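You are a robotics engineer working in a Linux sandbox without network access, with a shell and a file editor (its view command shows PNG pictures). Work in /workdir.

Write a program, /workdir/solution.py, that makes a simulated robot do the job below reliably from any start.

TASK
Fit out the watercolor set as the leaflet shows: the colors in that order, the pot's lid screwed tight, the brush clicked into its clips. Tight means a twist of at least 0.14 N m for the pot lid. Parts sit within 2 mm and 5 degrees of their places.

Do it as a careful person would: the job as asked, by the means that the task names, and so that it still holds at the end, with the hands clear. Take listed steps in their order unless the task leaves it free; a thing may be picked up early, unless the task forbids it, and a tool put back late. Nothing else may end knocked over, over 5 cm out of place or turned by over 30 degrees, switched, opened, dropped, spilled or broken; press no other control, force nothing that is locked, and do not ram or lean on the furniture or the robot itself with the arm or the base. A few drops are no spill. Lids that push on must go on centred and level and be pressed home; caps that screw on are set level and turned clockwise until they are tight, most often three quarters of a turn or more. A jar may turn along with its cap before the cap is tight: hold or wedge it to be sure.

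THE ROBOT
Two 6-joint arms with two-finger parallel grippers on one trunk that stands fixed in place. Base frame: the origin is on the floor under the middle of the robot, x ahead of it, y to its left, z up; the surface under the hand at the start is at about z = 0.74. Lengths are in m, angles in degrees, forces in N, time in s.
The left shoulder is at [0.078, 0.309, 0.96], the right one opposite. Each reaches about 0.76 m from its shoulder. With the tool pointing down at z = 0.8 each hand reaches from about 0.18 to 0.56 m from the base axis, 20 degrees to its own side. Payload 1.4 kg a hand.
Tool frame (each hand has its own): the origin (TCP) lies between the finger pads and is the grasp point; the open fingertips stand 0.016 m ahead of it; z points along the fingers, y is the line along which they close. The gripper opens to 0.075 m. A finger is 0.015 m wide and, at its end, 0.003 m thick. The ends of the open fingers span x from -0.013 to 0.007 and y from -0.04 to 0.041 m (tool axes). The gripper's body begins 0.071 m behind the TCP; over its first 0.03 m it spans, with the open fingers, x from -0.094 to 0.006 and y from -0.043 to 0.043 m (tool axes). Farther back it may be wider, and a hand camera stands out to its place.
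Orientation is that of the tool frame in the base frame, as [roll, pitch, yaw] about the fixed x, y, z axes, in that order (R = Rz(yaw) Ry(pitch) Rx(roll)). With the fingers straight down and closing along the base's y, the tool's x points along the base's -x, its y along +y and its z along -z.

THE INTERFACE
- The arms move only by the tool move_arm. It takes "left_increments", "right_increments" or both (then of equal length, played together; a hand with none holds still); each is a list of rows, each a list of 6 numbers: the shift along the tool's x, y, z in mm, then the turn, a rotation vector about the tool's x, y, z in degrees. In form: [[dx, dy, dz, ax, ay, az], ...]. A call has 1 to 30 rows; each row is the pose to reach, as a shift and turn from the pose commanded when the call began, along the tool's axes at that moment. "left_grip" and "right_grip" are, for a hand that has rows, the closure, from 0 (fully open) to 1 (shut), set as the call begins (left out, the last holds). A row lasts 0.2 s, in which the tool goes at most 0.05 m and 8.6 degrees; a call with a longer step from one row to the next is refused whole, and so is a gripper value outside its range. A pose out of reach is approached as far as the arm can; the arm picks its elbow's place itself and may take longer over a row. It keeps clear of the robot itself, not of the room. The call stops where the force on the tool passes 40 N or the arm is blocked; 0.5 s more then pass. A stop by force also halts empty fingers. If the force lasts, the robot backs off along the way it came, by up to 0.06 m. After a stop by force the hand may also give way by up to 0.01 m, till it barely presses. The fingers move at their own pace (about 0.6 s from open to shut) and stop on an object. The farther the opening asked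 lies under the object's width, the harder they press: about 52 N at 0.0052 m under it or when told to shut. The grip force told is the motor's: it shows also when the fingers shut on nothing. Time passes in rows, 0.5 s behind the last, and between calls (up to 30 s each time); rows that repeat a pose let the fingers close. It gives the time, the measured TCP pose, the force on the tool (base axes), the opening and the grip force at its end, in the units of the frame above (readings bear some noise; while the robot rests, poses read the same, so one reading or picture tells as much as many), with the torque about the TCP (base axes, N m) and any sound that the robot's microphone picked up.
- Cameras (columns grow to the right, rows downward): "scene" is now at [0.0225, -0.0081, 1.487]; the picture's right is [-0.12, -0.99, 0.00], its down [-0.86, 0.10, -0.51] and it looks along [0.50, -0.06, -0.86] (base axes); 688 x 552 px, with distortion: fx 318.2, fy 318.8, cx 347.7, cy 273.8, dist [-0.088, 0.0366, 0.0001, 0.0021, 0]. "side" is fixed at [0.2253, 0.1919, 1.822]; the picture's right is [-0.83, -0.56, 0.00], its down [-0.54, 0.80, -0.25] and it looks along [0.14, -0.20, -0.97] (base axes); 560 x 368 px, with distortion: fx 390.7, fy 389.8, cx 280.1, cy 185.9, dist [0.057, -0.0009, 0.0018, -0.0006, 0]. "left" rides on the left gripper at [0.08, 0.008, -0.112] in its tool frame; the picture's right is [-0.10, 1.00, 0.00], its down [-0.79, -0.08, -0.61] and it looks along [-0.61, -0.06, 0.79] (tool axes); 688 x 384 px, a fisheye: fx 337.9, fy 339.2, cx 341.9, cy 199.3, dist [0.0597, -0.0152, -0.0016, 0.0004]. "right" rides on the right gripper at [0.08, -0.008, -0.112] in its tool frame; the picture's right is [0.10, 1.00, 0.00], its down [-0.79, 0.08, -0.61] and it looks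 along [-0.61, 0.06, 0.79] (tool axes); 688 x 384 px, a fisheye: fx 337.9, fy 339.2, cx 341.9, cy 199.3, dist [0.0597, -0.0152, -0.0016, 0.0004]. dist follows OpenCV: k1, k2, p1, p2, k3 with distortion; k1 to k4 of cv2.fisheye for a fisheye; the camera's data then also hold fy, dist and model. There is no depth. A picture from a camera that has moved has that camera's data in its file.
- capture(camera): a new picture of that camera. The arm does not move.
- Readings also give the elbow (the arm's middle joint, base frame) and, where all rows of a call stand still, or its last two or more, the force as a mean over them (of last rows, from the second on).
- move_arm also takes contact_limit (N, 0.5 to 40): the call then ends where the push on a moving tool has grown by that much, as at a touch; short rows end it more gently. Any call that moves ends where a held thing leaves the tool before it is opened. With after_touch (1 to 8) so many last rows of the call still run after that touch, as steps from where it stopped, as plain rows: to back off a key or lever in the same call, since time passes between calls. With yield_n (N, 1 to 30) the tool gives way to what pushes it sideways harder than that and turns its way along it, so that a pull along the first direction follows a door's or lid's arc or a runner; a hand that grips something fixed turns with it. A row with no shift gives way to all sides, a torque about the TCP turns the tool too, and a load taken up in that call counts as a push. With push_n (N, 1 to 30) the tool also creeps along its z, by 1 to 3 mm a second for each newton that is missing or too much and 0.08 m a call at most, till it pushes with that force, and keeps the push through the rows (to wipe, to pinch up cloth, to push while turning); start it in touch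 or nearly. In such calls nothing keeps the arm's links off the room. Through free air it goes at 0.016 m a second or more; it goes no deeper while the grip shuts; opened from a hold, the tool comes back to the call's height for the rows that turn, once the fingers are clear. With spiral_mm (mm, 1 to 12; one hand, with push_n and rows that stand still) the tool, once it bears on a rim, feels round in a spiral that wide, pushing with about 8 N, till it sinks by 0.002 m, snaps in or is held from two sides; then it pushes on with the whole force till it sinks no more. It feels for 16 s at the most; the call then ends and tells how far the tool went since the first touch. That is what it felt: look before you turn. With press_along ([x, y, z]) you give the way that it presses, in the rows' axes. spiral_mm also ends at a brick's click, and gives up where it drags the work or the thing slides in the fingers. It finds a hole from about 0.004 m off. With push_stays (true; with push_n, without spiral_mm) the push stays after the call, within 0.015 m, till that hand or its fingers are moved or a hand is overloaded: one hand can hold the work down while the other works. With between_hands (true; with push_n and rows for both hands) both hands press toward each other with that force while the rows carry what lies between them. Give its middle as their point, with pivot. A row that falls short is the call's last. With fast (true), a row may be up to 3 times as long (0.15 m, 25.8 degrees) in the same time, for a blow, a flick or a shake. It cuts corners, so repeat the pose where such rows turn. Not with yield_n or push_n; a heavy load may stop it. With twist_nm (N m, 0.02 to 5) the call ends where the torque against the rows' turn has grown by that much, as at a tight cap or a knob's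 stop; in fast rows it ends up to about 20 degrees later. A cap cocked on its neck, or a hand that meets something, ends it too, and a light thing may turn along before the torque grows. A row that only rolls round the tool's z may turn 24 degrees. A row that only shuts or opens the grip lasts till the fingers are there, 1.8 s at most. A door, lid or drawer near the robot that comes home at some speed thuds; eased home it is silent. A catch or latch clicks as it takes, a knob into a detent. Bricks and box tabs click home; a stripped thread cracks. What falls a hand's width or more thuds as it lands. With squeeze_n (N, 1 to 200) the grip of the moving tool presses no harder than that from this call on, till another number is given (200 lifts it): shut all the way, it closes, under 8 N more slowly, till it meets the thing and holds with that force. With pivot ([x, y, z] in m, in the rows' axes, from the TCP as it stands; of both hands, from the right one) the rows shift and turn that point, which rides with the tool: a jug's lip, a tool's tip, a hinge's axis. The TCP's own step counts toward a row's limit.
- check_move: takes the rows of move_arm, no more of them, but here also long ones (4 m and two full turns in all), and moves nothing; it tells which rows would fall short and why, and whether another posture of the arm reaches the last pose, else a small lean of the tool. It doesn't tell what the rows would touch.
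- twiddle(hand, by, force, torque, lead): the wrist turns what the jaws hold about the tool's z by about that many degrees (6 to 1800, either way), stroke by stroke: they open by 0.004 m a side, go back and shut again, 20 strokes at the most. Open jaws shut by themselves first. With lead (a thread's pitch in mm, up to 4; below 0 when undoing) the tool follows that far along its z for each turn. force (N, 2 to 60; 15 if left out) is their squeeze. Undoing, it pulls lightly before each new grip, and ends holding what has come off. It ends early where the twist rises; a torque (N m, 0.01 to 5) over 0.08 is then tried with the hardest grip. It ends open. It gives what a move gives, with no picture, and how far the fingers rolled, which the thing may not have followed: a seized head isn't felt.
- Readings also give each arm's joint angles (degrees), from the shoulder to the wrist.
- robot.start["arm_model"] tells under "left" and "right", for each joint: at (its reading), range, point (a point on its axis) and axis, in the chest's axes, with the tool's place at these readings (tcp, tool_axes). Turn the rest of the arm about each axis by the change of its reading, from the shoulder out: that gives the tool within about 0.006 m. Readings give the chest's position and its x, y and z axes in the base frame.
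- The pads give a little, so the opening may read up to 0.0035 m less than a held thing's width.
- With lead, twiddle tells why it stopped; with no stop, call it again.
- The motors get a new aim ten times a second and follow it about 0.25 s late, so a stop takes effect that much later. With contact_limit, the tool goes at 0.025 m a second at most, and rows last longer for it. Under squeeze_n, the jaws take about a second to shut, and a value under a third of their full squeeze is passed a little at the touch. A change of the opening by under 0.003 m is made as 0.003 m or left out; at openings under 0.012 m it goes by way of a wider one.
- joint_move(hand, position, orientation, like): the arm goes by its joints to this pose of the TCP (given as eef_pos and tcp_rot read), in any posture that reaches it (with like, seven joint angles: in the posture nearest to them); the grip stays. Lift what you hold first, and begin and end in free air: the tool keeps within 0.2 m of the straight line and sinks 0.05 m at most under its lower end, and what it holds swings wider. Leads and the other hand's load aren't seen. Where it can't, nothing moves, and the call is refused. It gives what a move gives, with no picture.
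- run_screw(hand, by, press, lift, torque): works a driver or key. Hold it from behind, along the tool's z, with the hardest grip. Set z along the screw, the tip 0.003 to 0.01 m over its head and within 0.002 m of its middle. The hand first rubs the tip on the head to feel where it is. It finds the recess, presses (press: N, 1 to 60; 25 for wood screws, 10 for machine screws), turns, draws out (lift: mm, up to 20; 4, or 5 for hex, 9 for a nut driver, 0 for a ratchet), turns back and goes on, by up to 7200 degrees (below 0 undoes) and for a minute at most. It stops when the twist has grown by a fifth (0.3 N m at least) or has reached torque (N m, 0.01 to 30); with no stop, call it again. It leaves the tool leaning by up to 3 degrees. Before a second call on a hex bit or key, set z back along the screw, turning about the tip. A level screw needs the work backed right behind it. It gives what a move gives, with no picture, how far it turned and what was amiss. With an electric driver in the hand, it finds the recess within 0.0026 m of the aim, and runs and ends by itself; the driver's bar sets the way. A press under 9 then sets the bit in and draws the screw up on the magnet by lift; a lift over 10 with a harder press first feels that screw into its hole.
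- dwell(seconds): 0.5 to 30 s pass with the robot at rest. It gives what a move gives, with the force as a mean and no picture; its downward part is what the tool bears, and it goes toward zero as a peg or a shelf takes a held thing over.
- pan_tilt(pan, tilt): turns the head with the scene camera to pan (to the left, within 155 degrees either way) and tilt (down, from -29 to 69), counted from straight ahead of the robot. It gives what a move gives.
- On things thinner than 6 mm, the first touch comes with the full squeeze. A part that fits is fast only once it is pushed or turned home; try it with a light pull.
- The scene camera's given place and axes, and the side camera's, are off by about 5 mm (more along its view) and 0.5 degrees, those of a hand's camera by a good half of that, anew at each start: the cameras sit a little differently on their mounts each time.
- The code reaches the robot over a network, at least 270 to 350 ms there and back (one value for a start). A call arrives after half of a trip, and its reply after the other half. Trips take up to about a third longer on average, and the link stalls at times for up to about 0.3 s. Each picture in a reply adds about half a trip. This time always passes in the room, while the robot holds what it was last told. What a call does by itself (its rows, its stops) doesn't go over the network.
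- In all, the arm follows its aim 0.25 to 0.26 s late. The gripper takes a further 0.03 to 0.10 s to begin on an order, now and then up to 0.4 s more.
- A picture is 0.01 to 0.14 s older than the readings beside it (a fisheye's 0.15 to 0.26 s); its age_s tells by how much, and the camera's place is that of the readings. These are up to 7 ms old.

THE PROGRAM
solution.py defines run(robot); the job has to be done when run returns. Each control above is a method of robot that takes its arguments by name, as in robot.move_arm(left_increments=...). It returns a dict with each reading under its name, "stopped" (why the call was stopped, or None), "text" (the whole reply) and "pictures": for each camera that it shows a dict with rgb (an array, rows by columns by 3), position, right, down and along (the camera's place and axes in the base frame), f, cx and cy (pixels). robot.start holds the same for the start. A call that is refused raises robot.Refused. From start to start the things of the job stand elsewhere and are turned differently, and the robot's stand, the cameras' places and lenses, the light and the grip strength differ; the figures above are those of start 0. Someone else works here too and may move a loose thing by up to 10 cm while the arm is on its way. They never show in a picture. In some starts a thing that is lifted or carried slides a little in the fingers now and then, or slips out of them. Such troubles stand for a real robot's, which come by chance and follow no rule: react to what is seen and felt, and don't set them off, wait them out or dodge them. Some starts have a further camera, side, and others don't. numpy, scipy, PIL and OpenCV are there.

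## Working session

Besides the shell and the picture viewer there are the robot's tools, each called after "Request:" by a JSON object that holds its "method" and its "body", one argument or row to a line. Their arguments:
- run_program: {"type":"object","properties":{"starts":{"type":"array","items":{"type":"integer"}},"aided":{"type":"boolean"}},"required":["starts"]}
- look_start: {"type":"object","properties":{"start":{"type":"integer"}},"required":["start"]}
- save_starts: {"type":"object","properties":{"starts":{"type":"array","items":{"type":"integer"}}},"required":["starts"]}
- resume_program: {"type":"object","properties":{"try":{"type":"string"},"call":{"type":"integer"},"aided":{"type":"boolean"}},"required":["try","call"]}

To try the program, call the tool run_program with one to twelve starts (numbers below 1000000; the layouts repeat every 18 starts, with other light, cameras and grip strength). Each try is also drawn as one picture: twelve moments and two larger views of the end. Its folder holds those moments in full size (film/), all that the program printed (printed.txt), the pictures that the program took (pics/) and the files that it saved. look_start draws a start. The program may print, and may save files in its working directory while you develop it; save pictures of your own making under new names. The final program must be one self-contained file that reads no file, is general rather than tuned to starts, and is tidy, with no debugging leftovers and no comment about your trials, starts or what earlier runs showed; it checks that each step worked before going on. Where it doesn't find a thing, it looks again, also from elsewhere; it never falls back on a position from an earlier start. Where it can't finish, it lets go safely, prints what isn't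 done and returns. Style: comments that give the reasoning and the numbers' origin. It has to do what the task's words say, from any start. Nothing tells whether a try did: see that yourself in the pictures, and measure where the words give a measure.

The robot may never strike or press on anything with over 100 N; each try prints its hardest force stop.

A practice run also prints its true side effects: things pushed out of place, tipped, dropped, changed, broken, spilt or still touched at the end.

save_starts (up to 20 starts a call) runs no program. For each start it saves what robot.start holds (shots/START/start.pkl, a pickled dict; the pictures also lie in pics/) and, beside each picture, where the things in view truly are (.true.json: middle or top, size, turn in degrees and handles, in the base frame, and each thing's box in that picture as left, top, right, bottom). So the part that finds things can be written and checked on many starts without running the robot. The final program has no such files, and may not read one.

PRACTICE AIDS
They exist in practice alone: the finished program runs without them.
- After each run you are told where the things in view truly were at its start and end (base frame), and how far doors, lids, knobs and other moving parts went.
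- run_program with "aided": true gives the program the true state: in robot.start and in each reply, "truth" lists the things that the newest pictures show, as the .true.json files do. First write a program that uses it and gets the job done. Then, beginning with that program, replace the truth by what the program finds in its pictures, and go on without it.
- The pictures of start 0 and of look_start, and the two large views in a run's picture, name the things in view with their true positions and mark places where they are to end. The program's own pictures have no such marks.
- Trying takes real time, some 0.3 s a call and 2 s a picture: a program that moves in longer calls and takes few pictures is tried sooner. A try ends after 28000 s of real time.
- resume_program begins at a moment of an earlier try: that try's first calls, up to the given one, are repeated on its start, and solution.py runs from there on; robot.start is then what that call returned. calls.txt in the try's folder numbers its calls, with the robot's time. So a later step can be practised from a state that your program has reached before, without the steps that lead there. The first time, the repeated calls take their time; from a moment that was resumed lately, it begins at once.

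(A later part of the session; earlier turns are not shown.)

```bash
cd /workdir && cat src/p1_base.py src/p2_shape.py
```

```text
from copy import copy
from functools import cached_property

import cv2
import numpy as np
from scipy.optimize import least_squares, linear_sum_assignment
from scipy.spatial import ConvexHull
from scipy.spatial.transform import Rotation

inv = np.linalg.inv
rad = np.radians
MM = 0.001
TABLE = 0.74                # the table's height; the calibration makes it exact
UP = np.array([0.0, 0.0, 1.0])
SIDE = {"left": 1, "right": -1}


def note(*words):
    pass


def show(*things):
    pass


def truth(*things):
    pass


def mark(*things):
    pass


class Trouble(Exception):
    """A step didn't work out. The hand is safe; the caller may look again and retry."""


# ----------------------------------------------------------------------------
# Rigid motions, as 4 x 4 matrices
# ----------------------------------------------------------------------------

def pose(rotation=None, position=(0, 0, 0)):
    T = np.eye(4)
    if rotation is not None:
        T[:3, :3] = rotation
    T[:3, 3] = position
    return T


def shift(x, y=None, z=None):
    return pose(None, x if y is None else (x, y, z))


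def shifts(offsets):
    T = np.tile(np.eye(4), np.shape(offsets)[:-1] + (1, 1))
    T[..., :3, 3] = offsets
    return T


def turn(axis, angle):
    """Turn about a coordinate axis (0, 1, 2) by an angle or an array of angles (radians)."""
    angle = np.asarray(angle, float)
    T = np.zeros(angle.shape + (4, 4))
    i, j = (axis + 1) % 3, (axis + 2) % 3
    T[..., axis, axis] = T[..., 3, 3] = 1
    T[..., i, i] = T[..., j, j] = np.cos(angle)
    T[..., j, i] = np.sin(angle)
    T[..., i, j] = -np.sin(angle)
    return T


def rx(degrees):
    return turn(0, rad(degrees))


def ry(degrees):
    return turn(1, rad(degrees))


def rz(degrees):
    return turn(2, rad(degrees))


def from_twist(v):
    """A pose from a shift and a rotation vector (or many from many)."""
    T = shifts(v[..., :3])
    T[..., :3, :3] = Rotation.from_rotvec(v[..., 3:]).as_matrix()
    return T


def to_twist(T):
    return np.concatenate([T[..., :3, 3], Rotation.from_matrix(T[..., :3, :3]).as_rotvec()], -1)


def adjoint(T):
    """Carries twists from a frame at T into the frame that T is given in."""
    R = T[:3, :3]
    return np.block([[R, np.cross(np.eye(3), T[:3, 3]) @ R], [np.zeros((3, 3)), R]])


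def apply(T, points):
    return np.asarray(points) @ np.swapaxes(T[..., :3, :3], -1, -2) + T[..., None, :3, 3].reshape(
        T.shape[:-2] + (1,) * (np.ndim(points) > 1) + (3,))


def unit(v):
    return v / (np.linalg.norm(v, axis=-1, keepdims=True) + 1e-12)


def about(point, T):
    """The motion T, taken about a point in place of the origin."""
    return shift(point) @ T @ shift(-np.asarray(point))


def heading(v):
    return np.degrees(np.arctan2(v[..., 1], v[..., 0]))


def angle_between(a, b):
    return np.degrees(np.arccos(np.clip(np.sum(unit(a) * unit(b), -1), -1, 1)))


def raised(T, height):
    return shift(0, 0, height) @ T


def sigmas(shift_mm, turn_deg):
    """Six standard deviations of a pose, from one or three of each kind."""
    return np.r_[np.broadcast_to(shift_mm, 3) * MM, rad(np.broadcast_to(turn_deg, 3))]


DOWN = pose(np.diag([-1.0, 1.0, -1.0]))     # fingers down, camera on the -x side


def hand_pose(position, yaw, pitch=0.0, roll=0.0):
    """Fingers down, then leaning by pitch toward the heading yaw, then rolled about their axis."""
    return shift(position) @ rz(yaw) @ ry(-pitch) @ DOWN @ rz(roll)


# ----------------------------------------------------------------------------
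# Pictures
# ----------------------------------------------------------------------------

class Picture:
    """A picture with its lens. `T` is the best estimate of the camera's pose."""

    def __init__(self, data):
        self.rgb = np.asarray(data["rgb"])[:, :, :3]
        self.height, self.width = self.rgb.shape[:2]
        u, _, v = np.linalg.svd(np.array([data["right"], data["down"], data["along"]], float).T)
        self.T = pose(u @ v, data["position"])
        self.K = np.array([[data["f"], 0, data["cx"]], [0, data.get("fy", data["f"]), data["cy"]], [0, 0, 1]], float)
        self.fisheye = data.get("model") == "fisheye"
        self.dist = np.array(data.get("dist", [0.0] * 5), float)
        self.smooth = cv2.GaussianBlur(self.rgb.astype(np.float32), (0, 0), 0.6)
        self.green = np.zeros(3)    # the table's tones in this camera
        self.robot = []             # (pose in the camera's frame, Solid) of the fingers
        self.border = np.zeros((self.height, self.width), np.uint8)     # 1 where the gripper's body shows

    def pixels(self, points):
        """Pixels of points given in the camera's frame."""
        x, y, z = points[..., 0], points[..., 1], points[..., 2]
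        k = self.dist
        if self.fisheye:
            r = np.hypot(x, y) + 1e-12
            theta = np.arctan2(r, z)
            t = np.minimum(theta * theta, 3.0)
            gain = theta * (1 + t * (k[0] + t * (k[1] + t * (k[2] + t * k[3])))) / r
            a, b = gain * x, gain * y
        else:
            z = np.maximum(z, 0.01)
            x, y = x / z, y / z
            t = np.minimum(x * x + y * y, 3.0)
            gain = 1 + t * (k[0] + t * (k[1] + t * k[4]))
            a = gain * x + 2 * k[2] * x * y + k[3] * (t + 2 * x * x)
            b = gain * y + 2 * k[3] * x * y + k[2] * (t + 2 * y * y)
        return np.stack([self.K[0, 0] * a + self.K[0, 2], self.K[1, 1] * b + self.K[1, 2]], -1)

    def project(self, points):
        """Pixels of points given in the base frame."""
        return self.pixels(apply(inv(self.T), points))

    def rays(self, pixels):
        """Directions in the base frame."""
        undistort = cv2.fisheye.undistortPoints if self.fisheye else cv2.undistortPoints
        flat = undistort(np.asarray(pixels, float).reshape(-1, 1, 2), self.K, self.dist).reshape(-1, 2)
        return unit(np.c_[flat, np.ones(len(flat))]) @ self.T[:3, :3].T

    def on_level(self, pixels, z):
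        """Where the pixels' rays meet the level z."""
        d = self.rays(pixels)
        return self.T[:3, 3] + d * ((z - self.T[2, 3]) / np.minimum(d[:, 2], -0.02))[:, None]

    def shows(self, pixels, margin=3):
        u, v = np.round(pixels[..., 0]).astype(int), np.round(pixels[..., 1]).astype(int)
        inside = (u >= margin) & (u < self.width - margin) & (v >= margin) & (v < self.height - margin)
        return inside & (self.border[np.clip(v, 0, self.height - 1), np.clip(u, 0, self.width - 1)] == 0)

    def worth(self, spots, T=None):
        """How well a hand's camera (where it was, or at T) shows each spot: 1 from 0.25 m straight above."""
        T = self.T if T is None else T
        pixels = self.pixels(apply(inv(T), spots))
        sight = T[:3, 3] - spots
        distance = np.linalg.norm(sight, axis=-1)
        in_view = self.shows(pixels, 20) & (sample(self.open_view, pixels) > 0.5)
        return in_view * sight[:, 2] / distance * 0.25 / np.maximum(distance, 0.2)

    @cached_property
    def open_view(self):
        """1 at the pixels that don't show the gripper."""
        mask = self.border.copy()
        for T, solid in self.robot:
            self.cover(apply(T, solid.outline), mask, grow=3)
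        return (mask == 0).astype(np.float32)

    def tones_at(self, pixels):
        return tones(sample(self.smooth, pixels)) - self.green

    @cached_property
    def grain(self):
        """Edge strength (0 to 1) times the cosine and sine of twice its direction, for each pixel."""
        light = np.log(cv2.GaussianBlur(self.smooth, (0, 0), 0.8) + 15)
        gx, gy = (cv2.Sobel(light, cv2.CV_32F, dx, 1 - dx) / 8 for dx in (1, 0))
        xx, yy, xy = (gx * gx).sum(2), (gy * gy).sum(2), (gx * gy).sum(2)
        return np.dstack([xx - yy, 2 * xy]) / (xx + yy + 0.05 ** 2)[..., None]

    def cover(self, points, mask, grow=0):
        """Marks the convex hull of points (camera's frame) in a mask."""
        hull = cv2.convexHull(np.round(np.clip(self.pixels(points), -2000, 2000) * 8).astype(np.int32))
        cv2.fillConvexPoly(mask, hull, 1, shift=3)
        if grow:
            cv2.polylines(mask, [hull], True, 1, 2 * grow, shift=3)
        return mask


def tones(rgb):
    """Log red over green, log green over blue and log lightness. Shadows hardly change the first two."""
    light = np.log(np.maximum(rgb, 0) + 3.0)
    return np.stack([light[..., 0] - light[..., 1], light[..., 1] - light[..., 2], light.mean(-1)], -1)


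def sample(image, pixels, method=cv2.INTER_LINEAR):
    """The image's values at pixels (any shape, last axis u, v)."""
    flat = pixels.reshape(-1, 2).astype(np.float32)
    count = len(flat)
    grid = np.resize(flat, (count // 512 + 1, 512, 2))      # remap wants a 2-D map of modest size
    values = cv2.remap(image, grid, None, method, borderMode=cv2.BORDER_REPLICATE)
    return values.reshape(-1, *image.shape[2:])[:count].reshape(pixels.shape[:-1] + image.shape[2:])
# ----------------------------------------------------------------------------
# Shapes: the edges that a camera sees, and the solids that hide and obstruct
# ----------------------------------------------------------------------------

class Solid:
    """The convex hull of some corners."""

    def __init__(self, corners):
        self.corners = np.asarray(corners, float)
        hull = ConvexHull(self.corners)
        self.planes = np.unique(hull.equations.round(6), axis=0)
        ends = self.corners[hull.simplices]
        steps = np.linspace(0, 1, 4)[:, None, None, None]
        self.outline = (ends + steps * (np.roll(ends, 1, 1) - ends)).reshape(-1, 3)

    def holds(self, point):
        return (self.planes[:, :3] @ point + self.planes[:, 3] < 0).all()

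    def hides(self, eye, points, margin):
        """Does the line of sight pass through the solid, grown by margin, before it gets to the point?"""
        at_eye = eye @ self.planes[:, :3].T + self.planes[:, 3] - margin
        at_point = points @ self.planes[:, :3].T + self.planes[:, 3] - margin
        fall = at_eye - at_point
        crossing = at_eye / np.where(np.abs(fall) < 1e-9, 1e-9, fall)
        enter = np.where(fall > -1e-9, crossing, 0).max(-1)
        leave = np.where(fall <= -1e-9, crossing, 1).min(-1)
        return enter < leave


def box(x, y, z):
    """A box from three ranges in mm."""
    return Solid(np.array([(a, b, c) for a in x for b in y for c in z]) * MM)


def drum(*rings):
    """A round solid about z from (radius, z) pairs in mm."""
    a = np.arange(16) * np.pi / 8
    return Solid(np.vstack([np.c_[r * np.cos(a), r * np.sin(a), 0 * a + z] for r, z in rings]) * MM)


class Shape:
    """A thing's model. Edges are sampled as points, each with its direction and its two faces."""

    OPEN = (0, 0, 0, 1, 1, 0)

    def __init__(self, *solids):
        self.solids = list(solids)
        self.screens = []           # solids that hide some of the thing's own edges
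        self.samples = []
        self.cones = []

    def edge(self, points, along, wings, normals, kind, window=OPEN):
        """wings reach from the edge across each face. kind is 1 for a ridge, -1 for a groove and 0 for
        a soft bend, seen only in outline. An edge in a hollow is seen through window: its middle,
        half sizes and whether it is round."""
        columns = [points, along, *wings, *normals, [kind], window]
        self.samples.append(np.hstack([np.broadcast_to(c, (len(points), np.shape(c)[-1])) for c in columns]))

    def sweep(self, profile, kinds, half=None, centre=(0, 0), step=2.5):
        """Carries a profile of (outward, z) pairs round an axis, or round a rectangle of the given half
        sizes (all mm). The profile runs up the outside, inward over the top and down into any hollow.
        kinds has a sign for each of its bends: ^ ridge, v groove or change of colour, ~ soft, . unseen."""
        profile, centre = np.array(profile, float), np.r_[centre, 0.0]
        runs = unit(np.diff(profile, axis=0))
        for i, kind in enumerate(kinds, 1):
            if kind == ".":
                continue
            r, z = profile[i]
            base, out = self.ring(r, half, step)
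            window = self.OPEN
            rim = np.flatnonzero(profile[:i, 1] == profile[:i, 1].max())[-1]
            if z < profile[rim, 1] - 0.5:
                size = profile[rim, 0] + np.array(half or (0, 0))
                window = np.r_[np.r_[centre + UP * profile[rim, 1], size] * MM, half is None]
            wings = [(out * dr + UP * dz) * MM for dr, dz in profile[[i - 1, i + 1]] - profile[i]]
            normals = [out * dz - UP * dr for dr, dz in runs[i - 1:i + 1]]
            self.edge((centre + base + UP * z) * MM, np.cross(UP, out), wings, normals, "v~^".index(kind) - 1, window)
        for (r0, z0), (r1, z1) in zip(profile, profile[1:]):
            if z1 - z0 < 4:
                continue
            share = (np.arange(int((z1 - z0) / step) + 1) + 0.5) / (int((z1 - z0) / step) + 1)
            r, z = r0 + share * (r1 - r0), z0 + share * (z1 - z0)
            if half is None:
                for side in (-1, 1):
                    self.cones += [(a * MM, b * MM, (r1 - r0) / (z1 - z0), side) for a, b in zip(r, z)]
                continue
            for sx, sy in ((1, 1), (1, -1), (-1, 1), (-1, -1)):
                self.edge((centre + np.c_[sx * (half[0] + r), sy * (half[1] + r), z]) * MM, UP,
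                          [(0, -2 * sy * half[1] * MM, 0), (-2 * sx * half[0] * MM, 0, 0)],
                          [(sx, 0, 0), (0, sy, 0)], 1)
        return self

    @staticmethod
    def ring(r, half, step):
        """Points round a circle or a rectangle, and the outward direction at each."""
        if half is None:
            a = np.linspace(0, 2 * np.pi, max(8, int(2 * np.pi * r / step)), endpoint=False)
            out = np.c_[np.cos(a), np.sin(a), 0 * a]
            return out * r, out
        points, outs = [], []
        for axis, sign in ((0, 1), (1, 1), (0, -1), (1, -1)):
            out, reach = np.eye(3)[axis] * sign, half[1 - axis] + r - 1.5
            places = np.linspace(-reach, reach, int(2 * reach / step) + 1)
            points.append(out * (half[axis] + r) + places[:, None] * np.cross(UP, out))
            outs.append(np.tile(out, (len(places), 1)))
        return np.vstack(points), np.vstack(outs)

    @cached_property
    def table(self):
        return np.vstack(self.samples)

    def edges(self, eye, stride=1):
        """The edge points, their directions and whether each shows from the eye (or from each of many)."""
        table = self.table[::stride]
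        points, along, kind, window = table[:, 0:3], table[:, 3:6], table[:, 18], table[:, 19:]
        sight = eye[..., None, :] - points
        first, second = ((sight * table[:, k:k + 3]).sum(-1) > 0 for k in (12, 15))
        shown = np.where(kind > 0, first | second, np.where(kind < 0, first & second, first != second))
        rise = (window[:, 2] - points[:, 2]) / np.maximum(sight[..., 2], 1e-6)
        through = np.abs(points[:, :2] + rise[..., None] * sight[..., :2] - window[:, :2]) / window[:, 3:5]
        shown &= (window[:, 2] == 0) | (np.where(window[:, 5] > 0, np.hypot(*np.moveaxis(through, -1, 0)),
                                                 through.max(-1)) < 0.96)
        points, along = np.broadcast_to(points, sight.shape), np.broadcast_to(along, sight.shape)
        if self.cones:
            # A cone's outline lies where the line of sight grazes it.
            r, z, slope, side = np.array(self.cones)[::stride].T
            x, y, height = (eye[..., k, None] for k in range(3))
            cosine = (r + slope * (height - z)) / (np.hypot(x, y) + 1e-9)
            a = np.arctan2(y, x) + side * np.arccos(np.clip(cosine, -1, 1))
            points = np.concatenate([points, np.stack([r * np.cos(a), r * np.sin(a), z + 0 * a], -1)], -2)
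            along = np.concatenate([along, unit(np.stack([slope * np.cos(a), slope * np.sin(a), 1 + 0 * a], -1))], -2)
            shown = np.concatenate([shown, np.abs(cosine) < 0.8], -1)
        return points, along, shown


# ----------------------------------------------------------------------------
# Fitting shapes to pictures
# ----------------------------------------------------------------------------

def edge_pixels(picture, T, points, along):
    """The pixels of edge points of a thing at T (camera's frame), and the edge's normal at each."""
    pixels = picture.pixels(apply(T, points))
    way = unit(picture.pixels(apply(T, points + 0.1 * MM * along)) - pixels)
    return pixels, np.stack([-way[..., 1], way[..., 0]], -1)


def likeness(shape, poses, picture, blur=1.0, stride=2):
    """For each of many poses, how well the picture's edges run along the shape's (-1 to 1)."""
    grain = cv2.GaussianBlur(picture.grain, (0, 0), blur) * picture.open_view[..., None]
    scores = []
    for batch in np.array_split(inv(picture.T) @ poses, len(poses) // 500 + 1):
        points, along, shown = shape.edges(inv(batch)[:, :3, 3], stride)
        pixels, normal = edge_pixels(picture, batch, points, along)
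        found = sample(grain, pixels) * picture.shows(pixels)[..., None]
        match = found[..., 0] * (2 * normal[..., 0] ** 2 - 1) + found[..., 1] * 2 * normal[..., 0] * normal[..., 1]
        scores.append((match * shown).sum(-1) / (shown.sum(-1) + 1))
    return np.concatenate(scores)


def find_edges(shape, T, picture, radius, screens):
    """Looks across each visible edge of a thing at T for the picture's edge, within radius pixels.
    Returns the edge points, the pixels found, the normals there, the contrasts and the weights."""
    seen = inv(picture.T) @ T
    eye = inv(seen)[:3, 3]
    points, along, shown = shape.edges(eye)
    pixels, normal = edge_pixels(picture, seen, points, along)
    shown = shown & picture.shows(pixels)

    # An edge beside a face that shows only 1 to 3 pixels wide blurs into its neighbour.
    weight = np.ones(len(points))
    table, count = shape.table, len(shape.table)
    for wing, face in ((6, 12), (9, 15)):
        across = picture.pixels(apply(seen, table[:, :3] + table[:, wing:wing + 3])) - pixels[:count]
        width = np.abs((across * normal[:count]).sum(-1))
        facing = ((eye - table[:, :3]) * table[:, face:face + 3]).sum(-1) > 0
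        weight[:count][facing & (width > 0.8) & (width < 2.8) & (table[:, 18] != 0)] = 0.25

    others = [(inv(seen) @ where, solid) for where, solid in picture.robot]
    others += [(inv(T) @ where, solid) for where, solid in screens] + [(np.eye(4), s) for s in shape.screens]
    for where, solid in others:
        back = inv(where)
        shown[shown] = ~solid.hides(apply(back, eye), apply(back, points[shown]), 0.8 * MM)
    points, pixels, normal, weight = points[shown], pixels[shown], normal[shown], weight[shown]
    if not len(points):
        return points, pixels, normal, weight, weight

    steps = np.arange(-radius - 1, radius + 1.1, 0.5)
    beside = np.array([-1.5, 0, 1.5])[:, None, None, None] * (normal[:, None, ::-1] * [1, -1])
    profile = sample(picture.smooth, pixels[:, None] + steps[:, None] * normal[:, None] + beside,
                     cv2.INTER_CUBIC).mean(0)
    contrast = np.linalg.norm(profile[:, :-2] - profile[:, 2:], axis=-1) / (profile.mean((1, 2))[:, None] + 10)
    steps = steps[1:-1]
    peak = np.pad((contrast[:, 1:-1] >= contrast[:, :-2]) & (contrast[:, 1:-1] > contrast[:, 2:]), ((0, 0), (1, 1)))
    best = np.clip((peak * np.sqrt(contrast) * np.exp(-0.5 * (steps / (0.7 * radius)) ** 2)).argmax(1), 1, len(steps) - 2)
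    rows = np.arange(len(best))
    before, top, after = (contrast[rows, best + k] for k in (-1, 0, 1))
    offset = steps[best] + np.clip(0.25 * (before - after) / np.minimum(before - 2 * top + after, -1e-9), -0.5, 0.5)
    return points, pixels + offset[:, None] * normal, normal, top * peak[rows, best], weight


STEADY = sigmas(0.01, 0.01)


class Fit:
    """Fits a shape's pose to its edges in several pictures.

    prior is a pose and its information matrix (for twists in the thing's frame). Each picture's
    camera may be off by wobble; the pose that results is the one that suits the last picture.
    support is the share of visible edge points that have an edge within a pixel, seen their number."""

    def __init__(self, shape, T, pictures, prior, radii=(5, 3, 2, 2), screens=(), wobble=sigmas(0.7, 0.15)):
        count = len(pictures)
        slack = np.zeros((count, 6))
        for radius in radii:
            found = [find_edges(shape, T @ from_twist(s), p, radius, screens) for p, s in zip(pictures, slack)]
            for _ in range(3):
                A = np.diag(np.r_[np.zeros(6), np.tile(wobble ** -2.0, count)])
                A[:6, :6] = prior[1]
                b = -A @ np.r_[to_twist(inv(prior[0]) @ T), slack.ravel()]
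                self.hits = []
                for i, (picture, (points, pixels, normal, contrast, weight)) in enumerate(zip(pictures, found)):
                    seen = inv(picture.T) @ T @ from_twist(slack[i])
                    nudged = apply(seen, points + 0.01 * MM * np.r_[[np.zeros(3)], np.eye(3)][:, None])
                    miss = ((picture.pixels(nudged) - pixels) * normal).sum(-1)
                    slope = (miss[1:] - miss[0]).T / (0.01 * MM)
                    J, miss = np.c_[slope, np.cross(points, slope)], miss[0]
                    # Neighbouring points share their errors, hence the generous 0.8 pixels.
                    clear = np.clip(contrast / 0.08 - 0.3, 0, 1)
                    w = weight * clear / (1 + (miss / max(0.4, radius / 4)) ** 2) / 0.8 ** 2
                    for one in (0, 6 + 6 * i):
                        b[one:one + 6] -= J.T @ (w * miss)
                        for other in (0, 6 + 6 * i):
                            A[one:one + 6, other:other + 6] += J.T @ (w[:, None] * J)
                    self.hits.append((weight @ (clear * np.exp(-0.5 * (miss / 0.7) ** 2)), weight.sum()))
                step = np.linalg.solve(A, b)
                T, slack = T @ from_twist(step[:6]), slack + step[6:].reshape(-1, 6)
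        self.T = T @ from_twist(slack[-1])
        last = np.c_[np.eye(6), np.zeros((6, 6 * count - 6)), np.eye(6)]
        self.spread = last @ inv(A) @ last.T
        good, self.seen = np.sum(self.hits, 0)
        self.support = good / (self.seen + 5)


def loosely(T, shift_mm=30, turn_deg=30):
    """A prior round a pose."""
    return T, np.diag(sigmas(shift_mm, turn_deg) ** -2.0)


def grid(*axes):
    """Every combination of the values of the axes, one to a row."""
    return np.stack(np.meshgrid(*axes, indexing="ij"), -1).reshape(-1, len(axes))
```

```bash
cd /workdir && cat src/p3_models.py src/p3b_grasps.py src/p4_find.py src/p4b_parts.py
```

```text
# ----------------------------------------------------------------------------
# The things of the job and the gripper, as measured in the hand cameras' pictures (mm)
# ----------------------------------------------------------------------------

POCKETS = ((-37.8, 43.9), (-37.8, -16.1))
POT_RECESS, DISH_RECESS = (66.0, 43.9), (66.0, -20.0)
CELLS = (-37.4, -12.5, 12.5, 37.4)
CLIPS = ((-28.0, -64.0), (36.0, -64.0))
BRUSH_PLACE = (10.0, -64.0, 27.0)   # the middle of its handle; the leaflet shows the bristles toward -x
BLOCK_TOP, BLOCK_FLOOR, RACK_FLOOR = 16.5, 12.3, 8.3
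LID_SET, LID_DOWN, PITCH = 40.5, 35.5, 3.0      # the lid's edge over the pot's foot, and the thread's pitch


def block_shape():
    clips = [box((x - 4, x + 4), (y - 8.3, y + 8.3), (BLOCK_TOP, 29.5)) for x, y in CLIPS]
    shape = Shape(box((-105, 105), (-80, 80), (0, BLOCK_TOP)), *clips)
    shape.screens = clips
    shape.sweep([(-9, 1.5), (0, 1.5), (0, BLOCK_TOP), (-9, BLOCK_TOP)], "^^", (105, 80), step=4)
    hollow = np.array([(9, BLOCK_TOP), (0, BLOCK_TOP), (0, BLOCK_FLOOR), (-9, BLOCK_FLOOR)])
    for centre in POCKETS:
        shape.sweep(hollow, "^v", (53.7, 19.75), centre, step=4)
    shape.sweep(hollow + (19.8, 0), "^v", None, POT_RECESS, step=4)
    return shape.sweep(hollow + (21.9, 0), "^v", None, DISH_RECESS, step=4)


def rack_shape():
    shape = Shape(box((-53, 53), (-19, 19), (0, 13)))
    shape.sweep([(-5, 0.4), (0, 0.4), (0, 12.9), (-3, 12.9)], "^^", (52.6, 18.8), step=3)
    for x in CELLS:
        shape.sweep([(4, 12.9), (0, 12.9), (0, RACK_FLOOR), (-8, RACK_FLOOR)], "^v", (10.65, 15.9), (x, 0), step=3)
    return shape


# The edges are bevelled, so they show about 0.5 mm inside the solids.
BLOCK, RACK = block_shape(), rack_shape()
CAKE = Shape(box((-9.5, 9.5), (-15, 15), (0, 14))).sweep(
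    [(-5, 0.5), (0, 0.5), (0, 8), (-0.66, 13.3), (-8, 13.3)], "^v^", (9.45, 14.85), step=2)
CAKE_CORE = box((-6, 6), (-15, 15), (0, 14))        # what is in the way of fingers that go between cakes
POT = Shape(drum((19, 0), (19, 46))).sweep(
    [(0, 0), (17.6, 0), (19.05, 2), (19.05, 35), (17.5, 36), (17.5, 45.8), (14.25, 45.8), (14.25, 4)], "~~..^^")
LID = Shape(drum((21.5, 0), (21.5, 13))).sweep([(10, 0.5), (21.5, 0.5), (21.2, 12.4), (0, 12.4)], "^^")
# The jar is the pot with its lid screwed down.
JAR = Shape(drum((19, 0), (19, LID_DOWN)), drum((21.5, LID_DOWN), (21.5, LID_DOWN + 13)))
JAR.sweep([(0, 0), (17.6, 0), (19.05, 2), (19.05, LID_DOWN - 3)], "~~")
JAR.sweep(np.array([(10, 0.5), (21.5, 0.5), (21.2, 12.4), (0, 12.4)]) + (0, LID_DOWN), "^^")
JAR.screens = [drum((17, 2), (17, LID_DOWN)), drum((19.5, LID_DOWN + 2), (19.5, LID_DOWN + 11))]
DISH = Shape(drum((21, 0), (24, 19))).sweep(
    [(10, 0.7), (20.5, 0.7), (22.6, 13.7), (24, 18.1), (22.25, 18.1), (18.1, 3.1), (0, 3.1)], "^.^^v")
# The brush's z runs along it, from the middle of the handle toward the bristles.
BRUSH = Shape(drum((5, -50), (5, 50), (3.5, 80), (1, 89))).sweep(
    [(0, -50.3), (3, -50.3), (5, -47), (5, 50), (3.4, 69), (3.6, 74), (0.5, 89), (0, 89)], "~~vv..", step=1.8)

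# A finger's sections in the hand's frame: z, x of its back, thickness. Its front is at x = 7.
FINGER = np.array([(15.85, -4.2, 2.75), (0, -18.1, 5.6), (-10.84, -24.6, 7.5), (-25, -34, 13.4), (-62, -80, 26)])


def finger_solids(side):
    def section(z, back, thickness):
        return [(x, side * y, z) for x in (7, back) for y in (0, thickness)]

    return [Solid(np.array(section(*a) + section(*b)) * MM) for a, b in zip(FINGER[[0, 2]], FINGER[[2, 4]])]


FINGER_SOLIDS = {side: finger_solids(side) for side in (-1, 1)}


def finger_shape(opening):
    """The outlines of both fingers near their tips, as the hand's camera sees them."""
    shape = Shape()
    for side in (-1, 1):
        z, back, thickness = FINGER[:4].T
        lines = [np.c_[0 * z + 7, side * (opening / MM / 2 + thickness), z]]
        if opening > 0.05:
            lines.append(np.c_[back, 0 * z + side * opening / MM / 2, z])
        for line in lines:
            for a, b in zip(line, line[1:]):
                points = a + np.linspace(0.12, 0.88, 8)[:, None] * (b - a)
                shape.edge(points * MM, unit(b - a), [UP, UP], [-UP, -UP], 1)
        tip = np.tile((7, side * (opening / MM / 2 + 0.7), z[0]), (3, 1))
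        shape.edge(tip * MM, (0, 1, 0), [UP, UP], [-UP, -UP], 1)
    return shape
class Grasp:
    """A way to hold a part: the hand's pose in the part's frame, the width between the pads, how far
    down the part they reach, how far the fingers open to each side to take it and to let go (all mm),
    and how much less it is liked than the best."""

    def __init__(self, hand, width, bite, slack, cost):
        self.hand, self.width, self.bite, self.cost = hand, width * MM, bite * MM, cost
        self.wide, self.loose = (width + 2 * np.array(slack)) * MM


def pinches(top, face, width, bite, slack=(7, 4), cost=0.0):
    """Grasps that close along the y of the frame `face` and reach bite under the point top of the part
    (mm), with the hand leaning about that y by any angle at which it clears a flat table."""
    x, z = grid(np.arange(-30, 7.1, 0.5), np.arange(-16, 15.9, 0.45)).T
    pad = np.c_[x, 0 * x, z][x >= np.interp(-z, -FINGER[:, 0], FINGER[:, 1])]
    grasps = []
    for lean in (-42, -30, -20, -10, 0, 8, 16, 24, 30, 36, 41, 45, 49, 52):
        R = ry(-lean) @ DOWN
        points = apply(R, pad)
        lowest = points[:, 2].min()
        middle = points[points[:, 2] < lowest + min(bite, 10), 0].mean()
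        hand = shift(np.array(top) * MM) @ face @ shift(-middle * MM, 0, (-bite - lowest) * MM) @ R
        grasps.append(Grasp(hand, width, bite, slack, cost))
    return grasps


def by_flank_or_foot(height):
    """Grasps for a pot that has fallen over."""
    flanks = [pinches((19 * side, 0, height), ry(90 * side), 38, 26, cost=1) for side in (-1, 1)]
    return flanks[0] + flanks[1] + pinches((0, 0, 0), ry(180), 38, 26, cost=2)


# The bites leave the fingertips about 2 mm over the rim of the hollow that the part goes into.
# Cakes in a rack are 6 mm apart, so fingers that go between them bite less and hardly open.
CAKE_GRASPS = (pinches((0, 0, 14), rz(0), 30, 7.5) + pinches((0, 0, 14), rz(90), 19, 6.5, (7, 1), 2.5)
               + pinches((0, 0, 14), rz(90), 19, 6.5, (2, 1), 4)
               + [grasp for top, face, width in (((9.5, 0, 7), ry(90), 30), ((-9.5, 0, 7), ry(-90), 30),
                                                 ((0, 15, 7), rz(90) @ ry(90), 19), ((0, -15, 7), rz(90) @ ry(-90), 19),
                                                 ((0, 0, 0), ry(180), 30))
                  for grasp in pinches(top, face, width, 11, cost=4)])
# A rack is taken across its width, or from inside its end cells.
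RACK_GRASPS = ([grasp for x in (0, -20, 20, -40, 40) for grasp in pinches((x, 0, 13), rz(0), 38, 6.5, cost=abs(x) / 15)]
               + pinches((0, 0, 13), rz(90), 53.4, 4.8, (6, 3), 3))
POT_GRASPS = pinches((0, 0, 46), rz(0), 38, 26, (9, 4)) + by_flank_or_foot(25)
LID_GRASPS = pinches((0, 0, 13), rz(0), 43, 10)
TURNING_GRASPS = pinches((0, 0, 13), rz(0), 43, 12, (9, 9))
JAR_TOP_GRASPS = pinches((0, 0, LID_DOWN + 13), rz(0), 43, 13)
JAR_GRASPS = JAR_TOP_GRASPS + by_flank_or_foot(18)
DISH_GRASPS = pinches((0, 0, 19), rz(0), 48, 11)
# The brush is taken between its rests, which is also between the clips.
BRUSH_GRASPS = [grasp for side in (-1, 1) for grasp in pinches((5 * side, 0, 5), ry(90 * side), 10, 8.5)]
# ----------------------------------------------------------------------------
# Finding things
# ----------------------------------------------------------------------------

def best_poses(poses, scores, count, apart=8 * MM):
    """The best few poses that differ from one another."""
    chosen = []
    for i in np.argsort(-scores)[:400]:
        if all(np.linalg.norm(to_twist(inv(T) @ poses[i]) * [1, 1, 1, 0.02, 0.02, 0.02]) > apart for T in chosen):
            chosen.append(poses[i])
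        if len(chosen) == count:
            break
    return chosen


def lying_flat(T, slide_mm=30, spin_deg=30):
    """A prior for a thing that lies flat at the height of T."""
    return T, np.diag(sigmas((slide_mm, slide_mm, 0.3), (0.1, 0.1, spin_deg)) ** -2.0)


def block_in_scene(picture):
    """The block's pose from the head's picture, or None: a light wooden rectangle on the green table."""
    cell = 5 * MM
    xs, ys = np.arange(0.12, 0.9, cell), np.arange(-0.5, 0.5, cell)
    plan = tones(sample(picture.smooth, picture.project(grid(xs, ys, [TABLE + BLOCK_TOP * MM])))).reshape(len(xs), -1, 3)
    plan = plan - np.median(plan[plan[..., 0] < np.percentile(plan[..., 0], 25)], 0)
    wood = ((plan[..., 0] > 0.2) & (plan[..., 1] > 0)) * (1 + np.clip(plan[..., 2], -0.6, 0.6))
    offsets = grid(np.arange(-32, 33) * cell, np.arange(-32, 33) * cell, [0])
    yaws, maps = np.arange(0, 180, 5), []
    for yaw in yaws:
        beyond = (np.abs(apply(rz(-yaw), offsets)[:, :2]) - (0.105, 0.08)).max(1).reshape(65, 65)
        ring = (beyond > 0) & (beyond < 0.02)
        maps.append(cv2.filter2D(wood, -1, (beyond <= 0) / (beyond <= 0).sum() - ring / ring.sum()))
    best, fits = np.max(maps, 0), []
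    for _ in range(3):
        i, j = np.unravel_index(best.argmax(), best.shape)
        rough = shift(xs[i], ys[j], TABLE) @ rz(yaws[np.argmax(np.array(maps)[:, i, j])])
        best[max(i - 16, 0):i + 16, max(j - 16, 0):j + 16] = -1
        for T in (rough, rough @ rz(180)):
            fits.append(Fit(BLOCK, T, [picture], lying_flat(T), (4, 3, 2, 2), wobble=STEADY))
    fit = max(fits, key=lambda f: f.support)
    return fit if fit.support > 0.2 else None


def block_in_view(picture, T, doubt, screens=()):
    """Fits the block, thought to be at T, in a hand's picture whose direction is off by up to doubt degrees."""
    turns = rad(grid(*(np.arange(-doubt, doubt + 0.1, step) for step in (1, 1, 2))))
    poses = picture.T @ np.array([from_twist(np.r_[0, 0, 0, v]) for v in turns]) @ inv(picture.T) @ T
    fits = [Fit(BLOCK, guess, [picture], loosely(guess, 20, 4), (10, 7, 5, 3, 2, 2), screens, STEADY)
            for guess in best_poses(poses, likeness(BLOCK, poses, picture, blur=3, stride=3), 3)]
    return max(fits, key=lambda f: f.support)


def lens_from_fingers(lens, views):
    """The camera's pose in the hand's frame, from (picture, opening) pairs that show empty fingers."""
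    poses = shifts(grid(*[np.arange(-6, 6.1, 1.0) * MM] * 3))
    pictures = [copy(picture) for picture, _ in views]
    for picture in pictures:
        picture.T, picture.robot, picture.open_view = lens, [], 1 - picture.border.astype(np.float32)
    shapes = [finger_shape(opening) for _, opening in views]
    T = poses[np.argmax(sum(likeness(s, poses, p, blur=1.5, stride=1) for s, p in zip(shapes, pictures)))]
    start, information = np.eye(4), np.diag(sigmas(2.5, 0.2) ** -2.0)
    for shape, picture in zip(shapes, pictures):
        fit = Fit(shape, T, [picture], (start, information), (3, 2, 2), wobble=sigmas(0.1, 0.01))
        T = start = fit.T
        information = inv(fit.spread)
    return inv(T) @ lens
# ----------------------------------------------------------------------------
# The loose parts
# ----------------------------------------------------------------------------

# Tones over those of the table's green, as the hand cameras show them. Gloss makes a cake paler and
# shade makes it deeper, so each cake has the two ends of its range.
WARM = {"yellow": (0.34, 0.6, 0.38, 0.39, 1.55, -0.07), "orange": (0.83, 0.55, 0.0, 0.91, 1.37, -0.5),
        "red": (0.9, -0.16, 0.1, 1.55, -0.14, -0.5), "pink": (0.75, -0.42, 0.34, 0.92, -0.52, 0.2)}
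COOL = {"purple": (0.5, -0.73, -0.05, 0.72, -1.06, -0.3), "blue": (0.01, -0.6, 0.03, -0.35, -0.87, -0.3),
        "green": (-0.2, 0.16, 0.0, -0.8, 0.62, -0.8), "brown": (0.48, 0.02, -0.2, 0.68, 0.35, -0.7)}
GREY, BLACK, PALE_BLUE = (0.19, -0.14, 0.0), (0.2, -0.18, -0.75), (0.01, -0.22, 0.0)
TEAL, BOARD, BEECH = (-0.5, -0.11, -0.5), (0.44, 0.13, -0.05), (0.35, 0.17, 0.28)


def tone_match(found, tone):
    """1 where the tones found are the tone asked for, or in its range, falling to 0. Strong colours
    vary more, and shadows darken more than gloss brightens."""
    pale, deep = np.asarray(tone)[..., :3], np.asarray(tone)[..., -3:]
    share = ((found - pale) * (deep - pale))[..., :2].sum(-1) / (((deep - pale)[..., :2] ** 2).sum(-1) + 1e-9)
    width = np.hypot(0.075, 0.25 * np.linalg.norm(pale[..., :2] - GREY[:2], axis=-1))
    red, yellow, light = np.moveaxis(found - pale - np.clip(share, 0, 1)[..., None] * (deep - pale), -1, 0)
    return np.exp(-0.5 * ((red ** 2 + yellow ** 2) / width ** 2 + (light / np.where(light < 0, 0.7, 0.45)) ** 2))


def coat(tone, r, z, half=None):
    """Spots of a tone round a wall at the height z, or over a face there if r is negative (mm)."""
    points, out = Shape.ring(r if half else abs(r), half, 7)
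    normals = out if r >= 0 else 0 * out + UP * (1 if z > 0 else -1)
    return np.hstack([(points + UP * z) * MM, normals, np.resize(tone, (len(points), 6))])


def leaning(*tilts):
    return np.array([rz(way) @ rx(tilt) @ rz(-way) for tilt in tilts for way in range(0, 360, 45)])


def spun(poses, step, turn_deg=360):
    """The poses, turned about the vertical in steps."""
    return (rz(np.arange(0, turn_deg, step))[:, None] @ poses).reshape(-1, 4, 4)


class Part:
    """A loose thing. T is its pose, or None while it isn't known. paint lists spots with their normals
    and tones, its own colour first. lying lists the ways it may lie, each as poses and their odds."""

    def __init__(self, name, shape, paint, lying, grasps, spin_deg, squeeze=30):
        self.name, self.shape, self.paint, self.lying = name, shape, np.vstack(paint), lying
        self.grasps, self.symmetries, self.squeeze = grasps, rz(np.arange(0, 360, spin_deg)), squeeze
        self.resting = np.concatenate([poses for poses, _ in lying if np.abs(poses[0, 2, :3]).max() > 0.999])
        self.corners = np.vstack([solid.corners for solid in shape.solids])
        self.middle = (self.corners.min(0) + self.corners.max(0)) / 2
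        self.radius = np.linalg.norm(self.corners - self.middle, axis=1).max()
        self.round = spin_deg < 180
        self.T = None
        self.last_seen = None       # where it was when it was last seen or held
        self.seat = None            # its pose in the block's frame, once it is in its place

    @property
    def centre(self):
        return apply(self.T, self.middle)

    def colouring(self, poses, picture):
        """For each of many poses, how well the picture has the part's colours where they belong."""
        seen = inv(picture.T) @ poses
        points, normals, tone = self.paint[:, :3], self.paint[:, 3:6], self.paint[:, 6:]
        facing = np.clip((unit(inv(seen)[:, None, :3, 3] - points) * normals).sum(-1), 0, 1)
        pixels = picture.pixels(apply(seen, points))
        facing = facing * picture.shows(pixels) * sample(picture.open_view, pixels)
        match, own = tone_match(picture.tones_at(pixels), tone), (tone == tone[0]).all(1)
        return np.sqrt(np.prod([(weight * match).sum(-1) / (weight.sum(-1) + 0.3) for weight in (facing, facing * own)], 0))

    def fit(self, T, pictures, prior=None, **options):
        """A Fit, with its merit by edges and colours: about 0.6 and more if the part is there."""
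        fit = Fit(self.shape, T, pictures, prior or loosely(T, 10, 20), **options)
        colours = [self.colouring(fit.T[None], picture)[0] for picture in pictures]
        fit.merit = np.sqrt(fit.support * np.mean(colours))
        fit.last_merit = np.sqrt(fit.hits[-1][0] / (fit.hits[-1][1] + 3) * colours[-1])
        return fit

    def score(self, poses, pictures):
        return sum(self.colouring(poses, picture) + 2 * likeness(self.shape, poses, picture, 1.5, 3) for picture in pictures)

    def refine(self, poses, pictures, **options):
        """The best fit near any of the poses. Those that score best are shaken up, less each round,
        and the best of all is fitted."""
        size = np.r_[np.maximum(np.ptp(self.corners, axis=0) / 6, 3 * MM), rad([4, 4, 4])]
        chance = np.random.default_rng(0)
        for scale in (1, 0.7, 0.45, 0.25):
            tries = np.resize(poses, (max(400, 3 * len(poses)), 4, 4))
            shakes = from_twist(chance.normal(size=(len(tries), 6)) * size * scale)
            poses = np.concatenate([poses, tries @ about(self.middle, shakes)])
            poses = poses[np.argsort(-self.score(poses, pictures[:3]))[:25]]
        return self.fit(poses[0], pictures, radii=(5, 4, 3, 2, 2), **options)

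    def search(self, spot, pictures, ground, **options):
        """The best fit of the part in any way that it may lie near a spot."""
        levels = np.unique(ground.under(spot + grid(*[(-self.radius, 0, self.radius)] * 2, [0]), 0).round(3))
        levels = levels[levels < TABLE + 0.04] if levels[0] < TABLE + 0.04 else np.array([TABLE])
        best = None
        for poses, odds in self.lying:
            if best is not None and best.merit > 0.8 * odds:
                break
            poses = poses @ shift(-self.middle)
            poses = shifts(spot * (1, 1, 0) - apply(poses, self.corners)[..., 2].min(1)[:, None] * UP) @ poses
            fit = self.refine((shifts(levels[:, None] * UP)[:, None] @ poses).reshape(-1, 4, 4), pictures, **options)
            fit.merit *= odds
            best = fit if best is None or fit.merit > best.merit else best
        return best

    def spun_like(self, T, other):
        """Of the poses that look like T, the one that is spun most like the other."""
        R = inv(T) @ other
        spin = np.degrees(np.arctan2(R[1, 0] - R[0, 1], R[0, 0] + R[1, 1]))
        return T @ rz(spin if self.round else 180 * round(spin / 180))

    def squared(self, T):
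        """A fitted pose without its noise: a round part on its side is spun till its y is level, and a
        tilt that moves no corner by more than 1.5 mm is taken out."""
        if self.round and abs(T[2, 2]) < 0.7:
            T = T @ rz(np.degrees(np.arctan2(T[2, 1], T[2, 0])))
        k = np.abs(T[2, :3]).argmax()
        upright = T[:3, k] * np.sign(T[2, k])
        flat = about(apply(T, self.middle), from_twist(np.r_[0, 0, 0, np.cross(upright, UP)])) @ T
        return flat if np.abs(apply(flat, self.corners) - apply(T, self.corners))[:, 2].max() < 1.5 * MM else T

    def lies(self, T, ground):
        """Notes where the part is. A fit may be a few millimetres low, but the part isn't in the table."""
        T = self.squared(T)
        corners = apply(T, self.corners)
        floor = min(ground.under(corners, 0).min(), TABLE + BLOCK_FLOOR * MM)
        self.T, self.seat = raised(T, max(floor - corners[:, 2].min(), 0)), None
        self.last_seen = self.centre


FLAT = np.eye(4)[None]
POT_LYING = [(FLAT, 1), (spun(rx(90), 10), 1), (leaning(15), 1), (rx([180]), 0.8)]


def make_rack():
    return Part("rack", RACK, [coat(GREY, r, 12, (52, 18)) for r in (-2, -12)],
                [(spun(FLAT, 10, 180), 1), (spun(leaning(13), 10, 180), 1)], RACK_GRASPS, 180)


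def make_cake(colour, tone):
    half = (9.2, 14.6)
    paint = [coat(tone, -3, 13.3, half), coat(tone, -7, 13.3, half), coat(tone, 0, 10.8, half),
             coat(GREY, 0, 4, half), coat(GREY, -4, 0, half)]
    lying = [(spun(FLAT, 12, 180), 1), (spun(leaning(17), 15, 180), 1), (spun(leaning(33), 15, 180), 1),
             (spun(ry(90), 12), 1), (spun(rx(90), 12), 0.9), (spun(rx(180), 12, 180), 0.85)]
    return Part(colour + " cake", CAKE, paint, lying, CAKE_GRASPS, 180)


def make_pot():
    paint = [coat(PALE_BLUE, r, z) for r, z in ((19, 6), (19, 18), (19, 30), (-15, 45), (-8, 45), (-12, 0))]
    return Part("pot", POT, paint, POT_LYING, POT_GRASPS, 10)


def make_lid():
    paint = [coat(BLACK, r, z) for r, z in ((21.5, 6), (-18, 12), (-8, 12), (-18, 0))]
    return Part("lid", LID, paint, [(FLAT, 1), (leaning(15), 1)], LID_GRASPS, 10)


def make_jar():
    paint = [coat(BLACK, r, LID_DOWN + z) for r, z in ((21.5, 6), (-18, 12), (-8, 12))]
    paint += [coat(PALE_BLUE, r, z) for r, z in ((19, 8), (19, 18), (-12, 0))]
    return Part("closed pot", JAR, paint, POT_LYING, JAR_GRASPS, 10, 200)


def make_dish():
    paint = [coat(GREY, r, z) for r, z in ((22, 9), (-20, 16), (-8, 10))]
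    return Part("dish", DISH, paint, [(FLAT, 1), (leaning(15), 1)], DISH_GRASPS, 10)


def make_brush():
    paint = [coat(TEAL, 4, z) for z in range(-45, 46, 10)] + [coat(GREY, 3, z) for z in (55, 63)]
    return Part("brush", BRUSH, paint, [(spun(rx(90), 5), 1)], BRUSH_GRASPS, 10, 200)


def table_green(pictures):
    """The table's tones in one camera's pictures: the greenest large share of what they show."""
    spots = grid(np.arange(0.25, 0.65, 0.01), np.arange(-0.4, 0.4, 0.01), [TABLE])
    found = np.vstack([tones(sample(p.smooth, p.project(spots[p.worth(spots) > 0.3]))) for p in pictures])
    return np.median(found[found[:, 0] < np.percentile(found[:, 0], 30)], 0)


def plan_view(pictures, level):
    """The tones of the terrain's cells, from the pictures that show each best; NaN where none does."""
    spots = grid(Terrain.XS, Terrain.YS, [level])
    total, weights = np.zeros((len(spots), 3)), np.zeros(len(spots))
    for picture in pictures:
        near = np.flatnonzero(np.linalg.norm(spots - picture.T[:3, 3], axis=1) < 0.5)
        weight = picture.worth(spots[near]) ** 4
        total[near] += weight[:, None] * picture.tones_at(picture.project(spots[near]))
        weights[near] += weight
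    return (total / np.where(weights > 0.15 ** 4, weights, np.nan)[:, None]).reshape(len(Terrain.XS), -1, 3)


def peaks(image, width, count):
    """The spots on the table where an image over the terrain's cells, blurred by width, is strongest."""
    image = cv2.GaussianBlur(np.nan_to_num(image).astype(np.float32), (0, 0), width / Terrain.CELL)
    i, j = np.nonzero((image == cv2.dilate(image, np.ones((13, 13), np.uint8))) & (image > 0.03))
    best = np.argsort(-image[i, j])[:count]
    return np.c_[Terrain.XS[i[best]], Terrain.YS[j[best]], 0 * best + TABLE]


def opened(mask, size):
    """The mask without whatever is narrower than size."""
    cells = int(size / Terrain.CELL) | 1
    return cv2.morphologyEx(mask.astype(np.uint8), cv2.MORPH_OPEN, cv2.getStructuringElement(cv2.MORPH_ELLIPSE, (cells, cells)))


def table_top(plan):
    """The cells of the table's top, which is convex."""
    green = opened(tone_match(plan * (1, 1, 0.3), np.zeros(3)) > 0.7, 24 * MM)
    _, patches, stats, _ = cv2.connectedComponentsWithStats(green)
    large = np.isin(patches, 1 + np.flatnonzero(stats[1:, cv2.CC_STAT_AREA] * Terrain.CELL ** 2 > 0.005))
    return cv2.fillConvexPoly(np.zeros_like(green), cv2.convexHull(cv2.findNonZero(large.astype(np.uint8))), 1) > 0


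def boards_in(plan, free):
    """The brown boards, 8 mm thick, that lie on the free cells."""
    brown = opened(free & (tone_match(plan * (1, 1, 0.3), BOARD) > 0.5), 26 * MM)
    count, patches, stats, _ = cv2.connectedComponentsWithStats(brown)
    boards = []
    for k in 1 + np.flatnonzero(stats[1:, cv2.CC_STAT_AREA] * Terrain.CELL ** 2 > 0.012):
        (j, i), size, angle = cv2.minAreaRect(cv2.findNonZero((patches == k).astype(np.uint8)))
        T = shift(Terrain.XS[0] + i * Terrain.CELL, Terrain.YS[0] + j * Terrain.CELL, TABLE) @ rz(-angle)
        y, x = (np.array(size) + 1.5) * Terrain.CELL / MM / 2
        boards.append((T, [box((-x, x), (-y, y), (0, 8))]))
    return boards


def locate(parts, pictures, ground, free):
    """Looks on the free cells for those of the parts whose place isn't known: first where their colours
    show, then at anything unexplained, and last on top of the other parts."""
    plan = np.where(free[..., None], plan_view(pictures, TABLE + 0.017), np.nan)
    odd = 1 - np.max([tone_match(plan * (1, 1, 0.6), tone) for tone in (np.zeros(3), BOARD, BEECH)], 0)
    for by_colour, on_others in ((True, False), (False, False), (True, True)):
        for part in parts:
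            if part.T is not None:
                continue
            known = [other for other in parts if other.T is not None]
            taken = Terrain()
            for other in [] if on_others else known:
                taken.add(other.T, other.shape.solids)
            signs = odd * (taken.grown_by(8 * MM) < TABLE + MM) * (tone_match(plan, part.paint[0, 6:]) if by_colour else 1)
            best = None
            for spot in peaks(signs, min(part.radius / 3, 10 * MM), 6):
                worth = np.array([picture.worth(spot[None] + 0.015 * UP)[0] for picture in pictures])
                views = [pictures[i] for i in np.argsort(-worth)[:5] if worth[i] >= 0.25 * worth.max()]
                fit = part.search(spot, views, ground, wobble=sigmas(1.5, 0.3))
                if any(other.shape.solids[0].holds(apply(inv(other.T) @ fit.T, part.middle)) for other in known):
                    continue
                best = fit if best is None or fit.merit > best.merit else best
                if best.merit > 0.53:
                    break
            note("locate", part.name, best and best.merit, best and best.T[:3, 3] / MM)
            if best is not None and best.merit > 0.45:
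                part.lies(best.T, ground)
```

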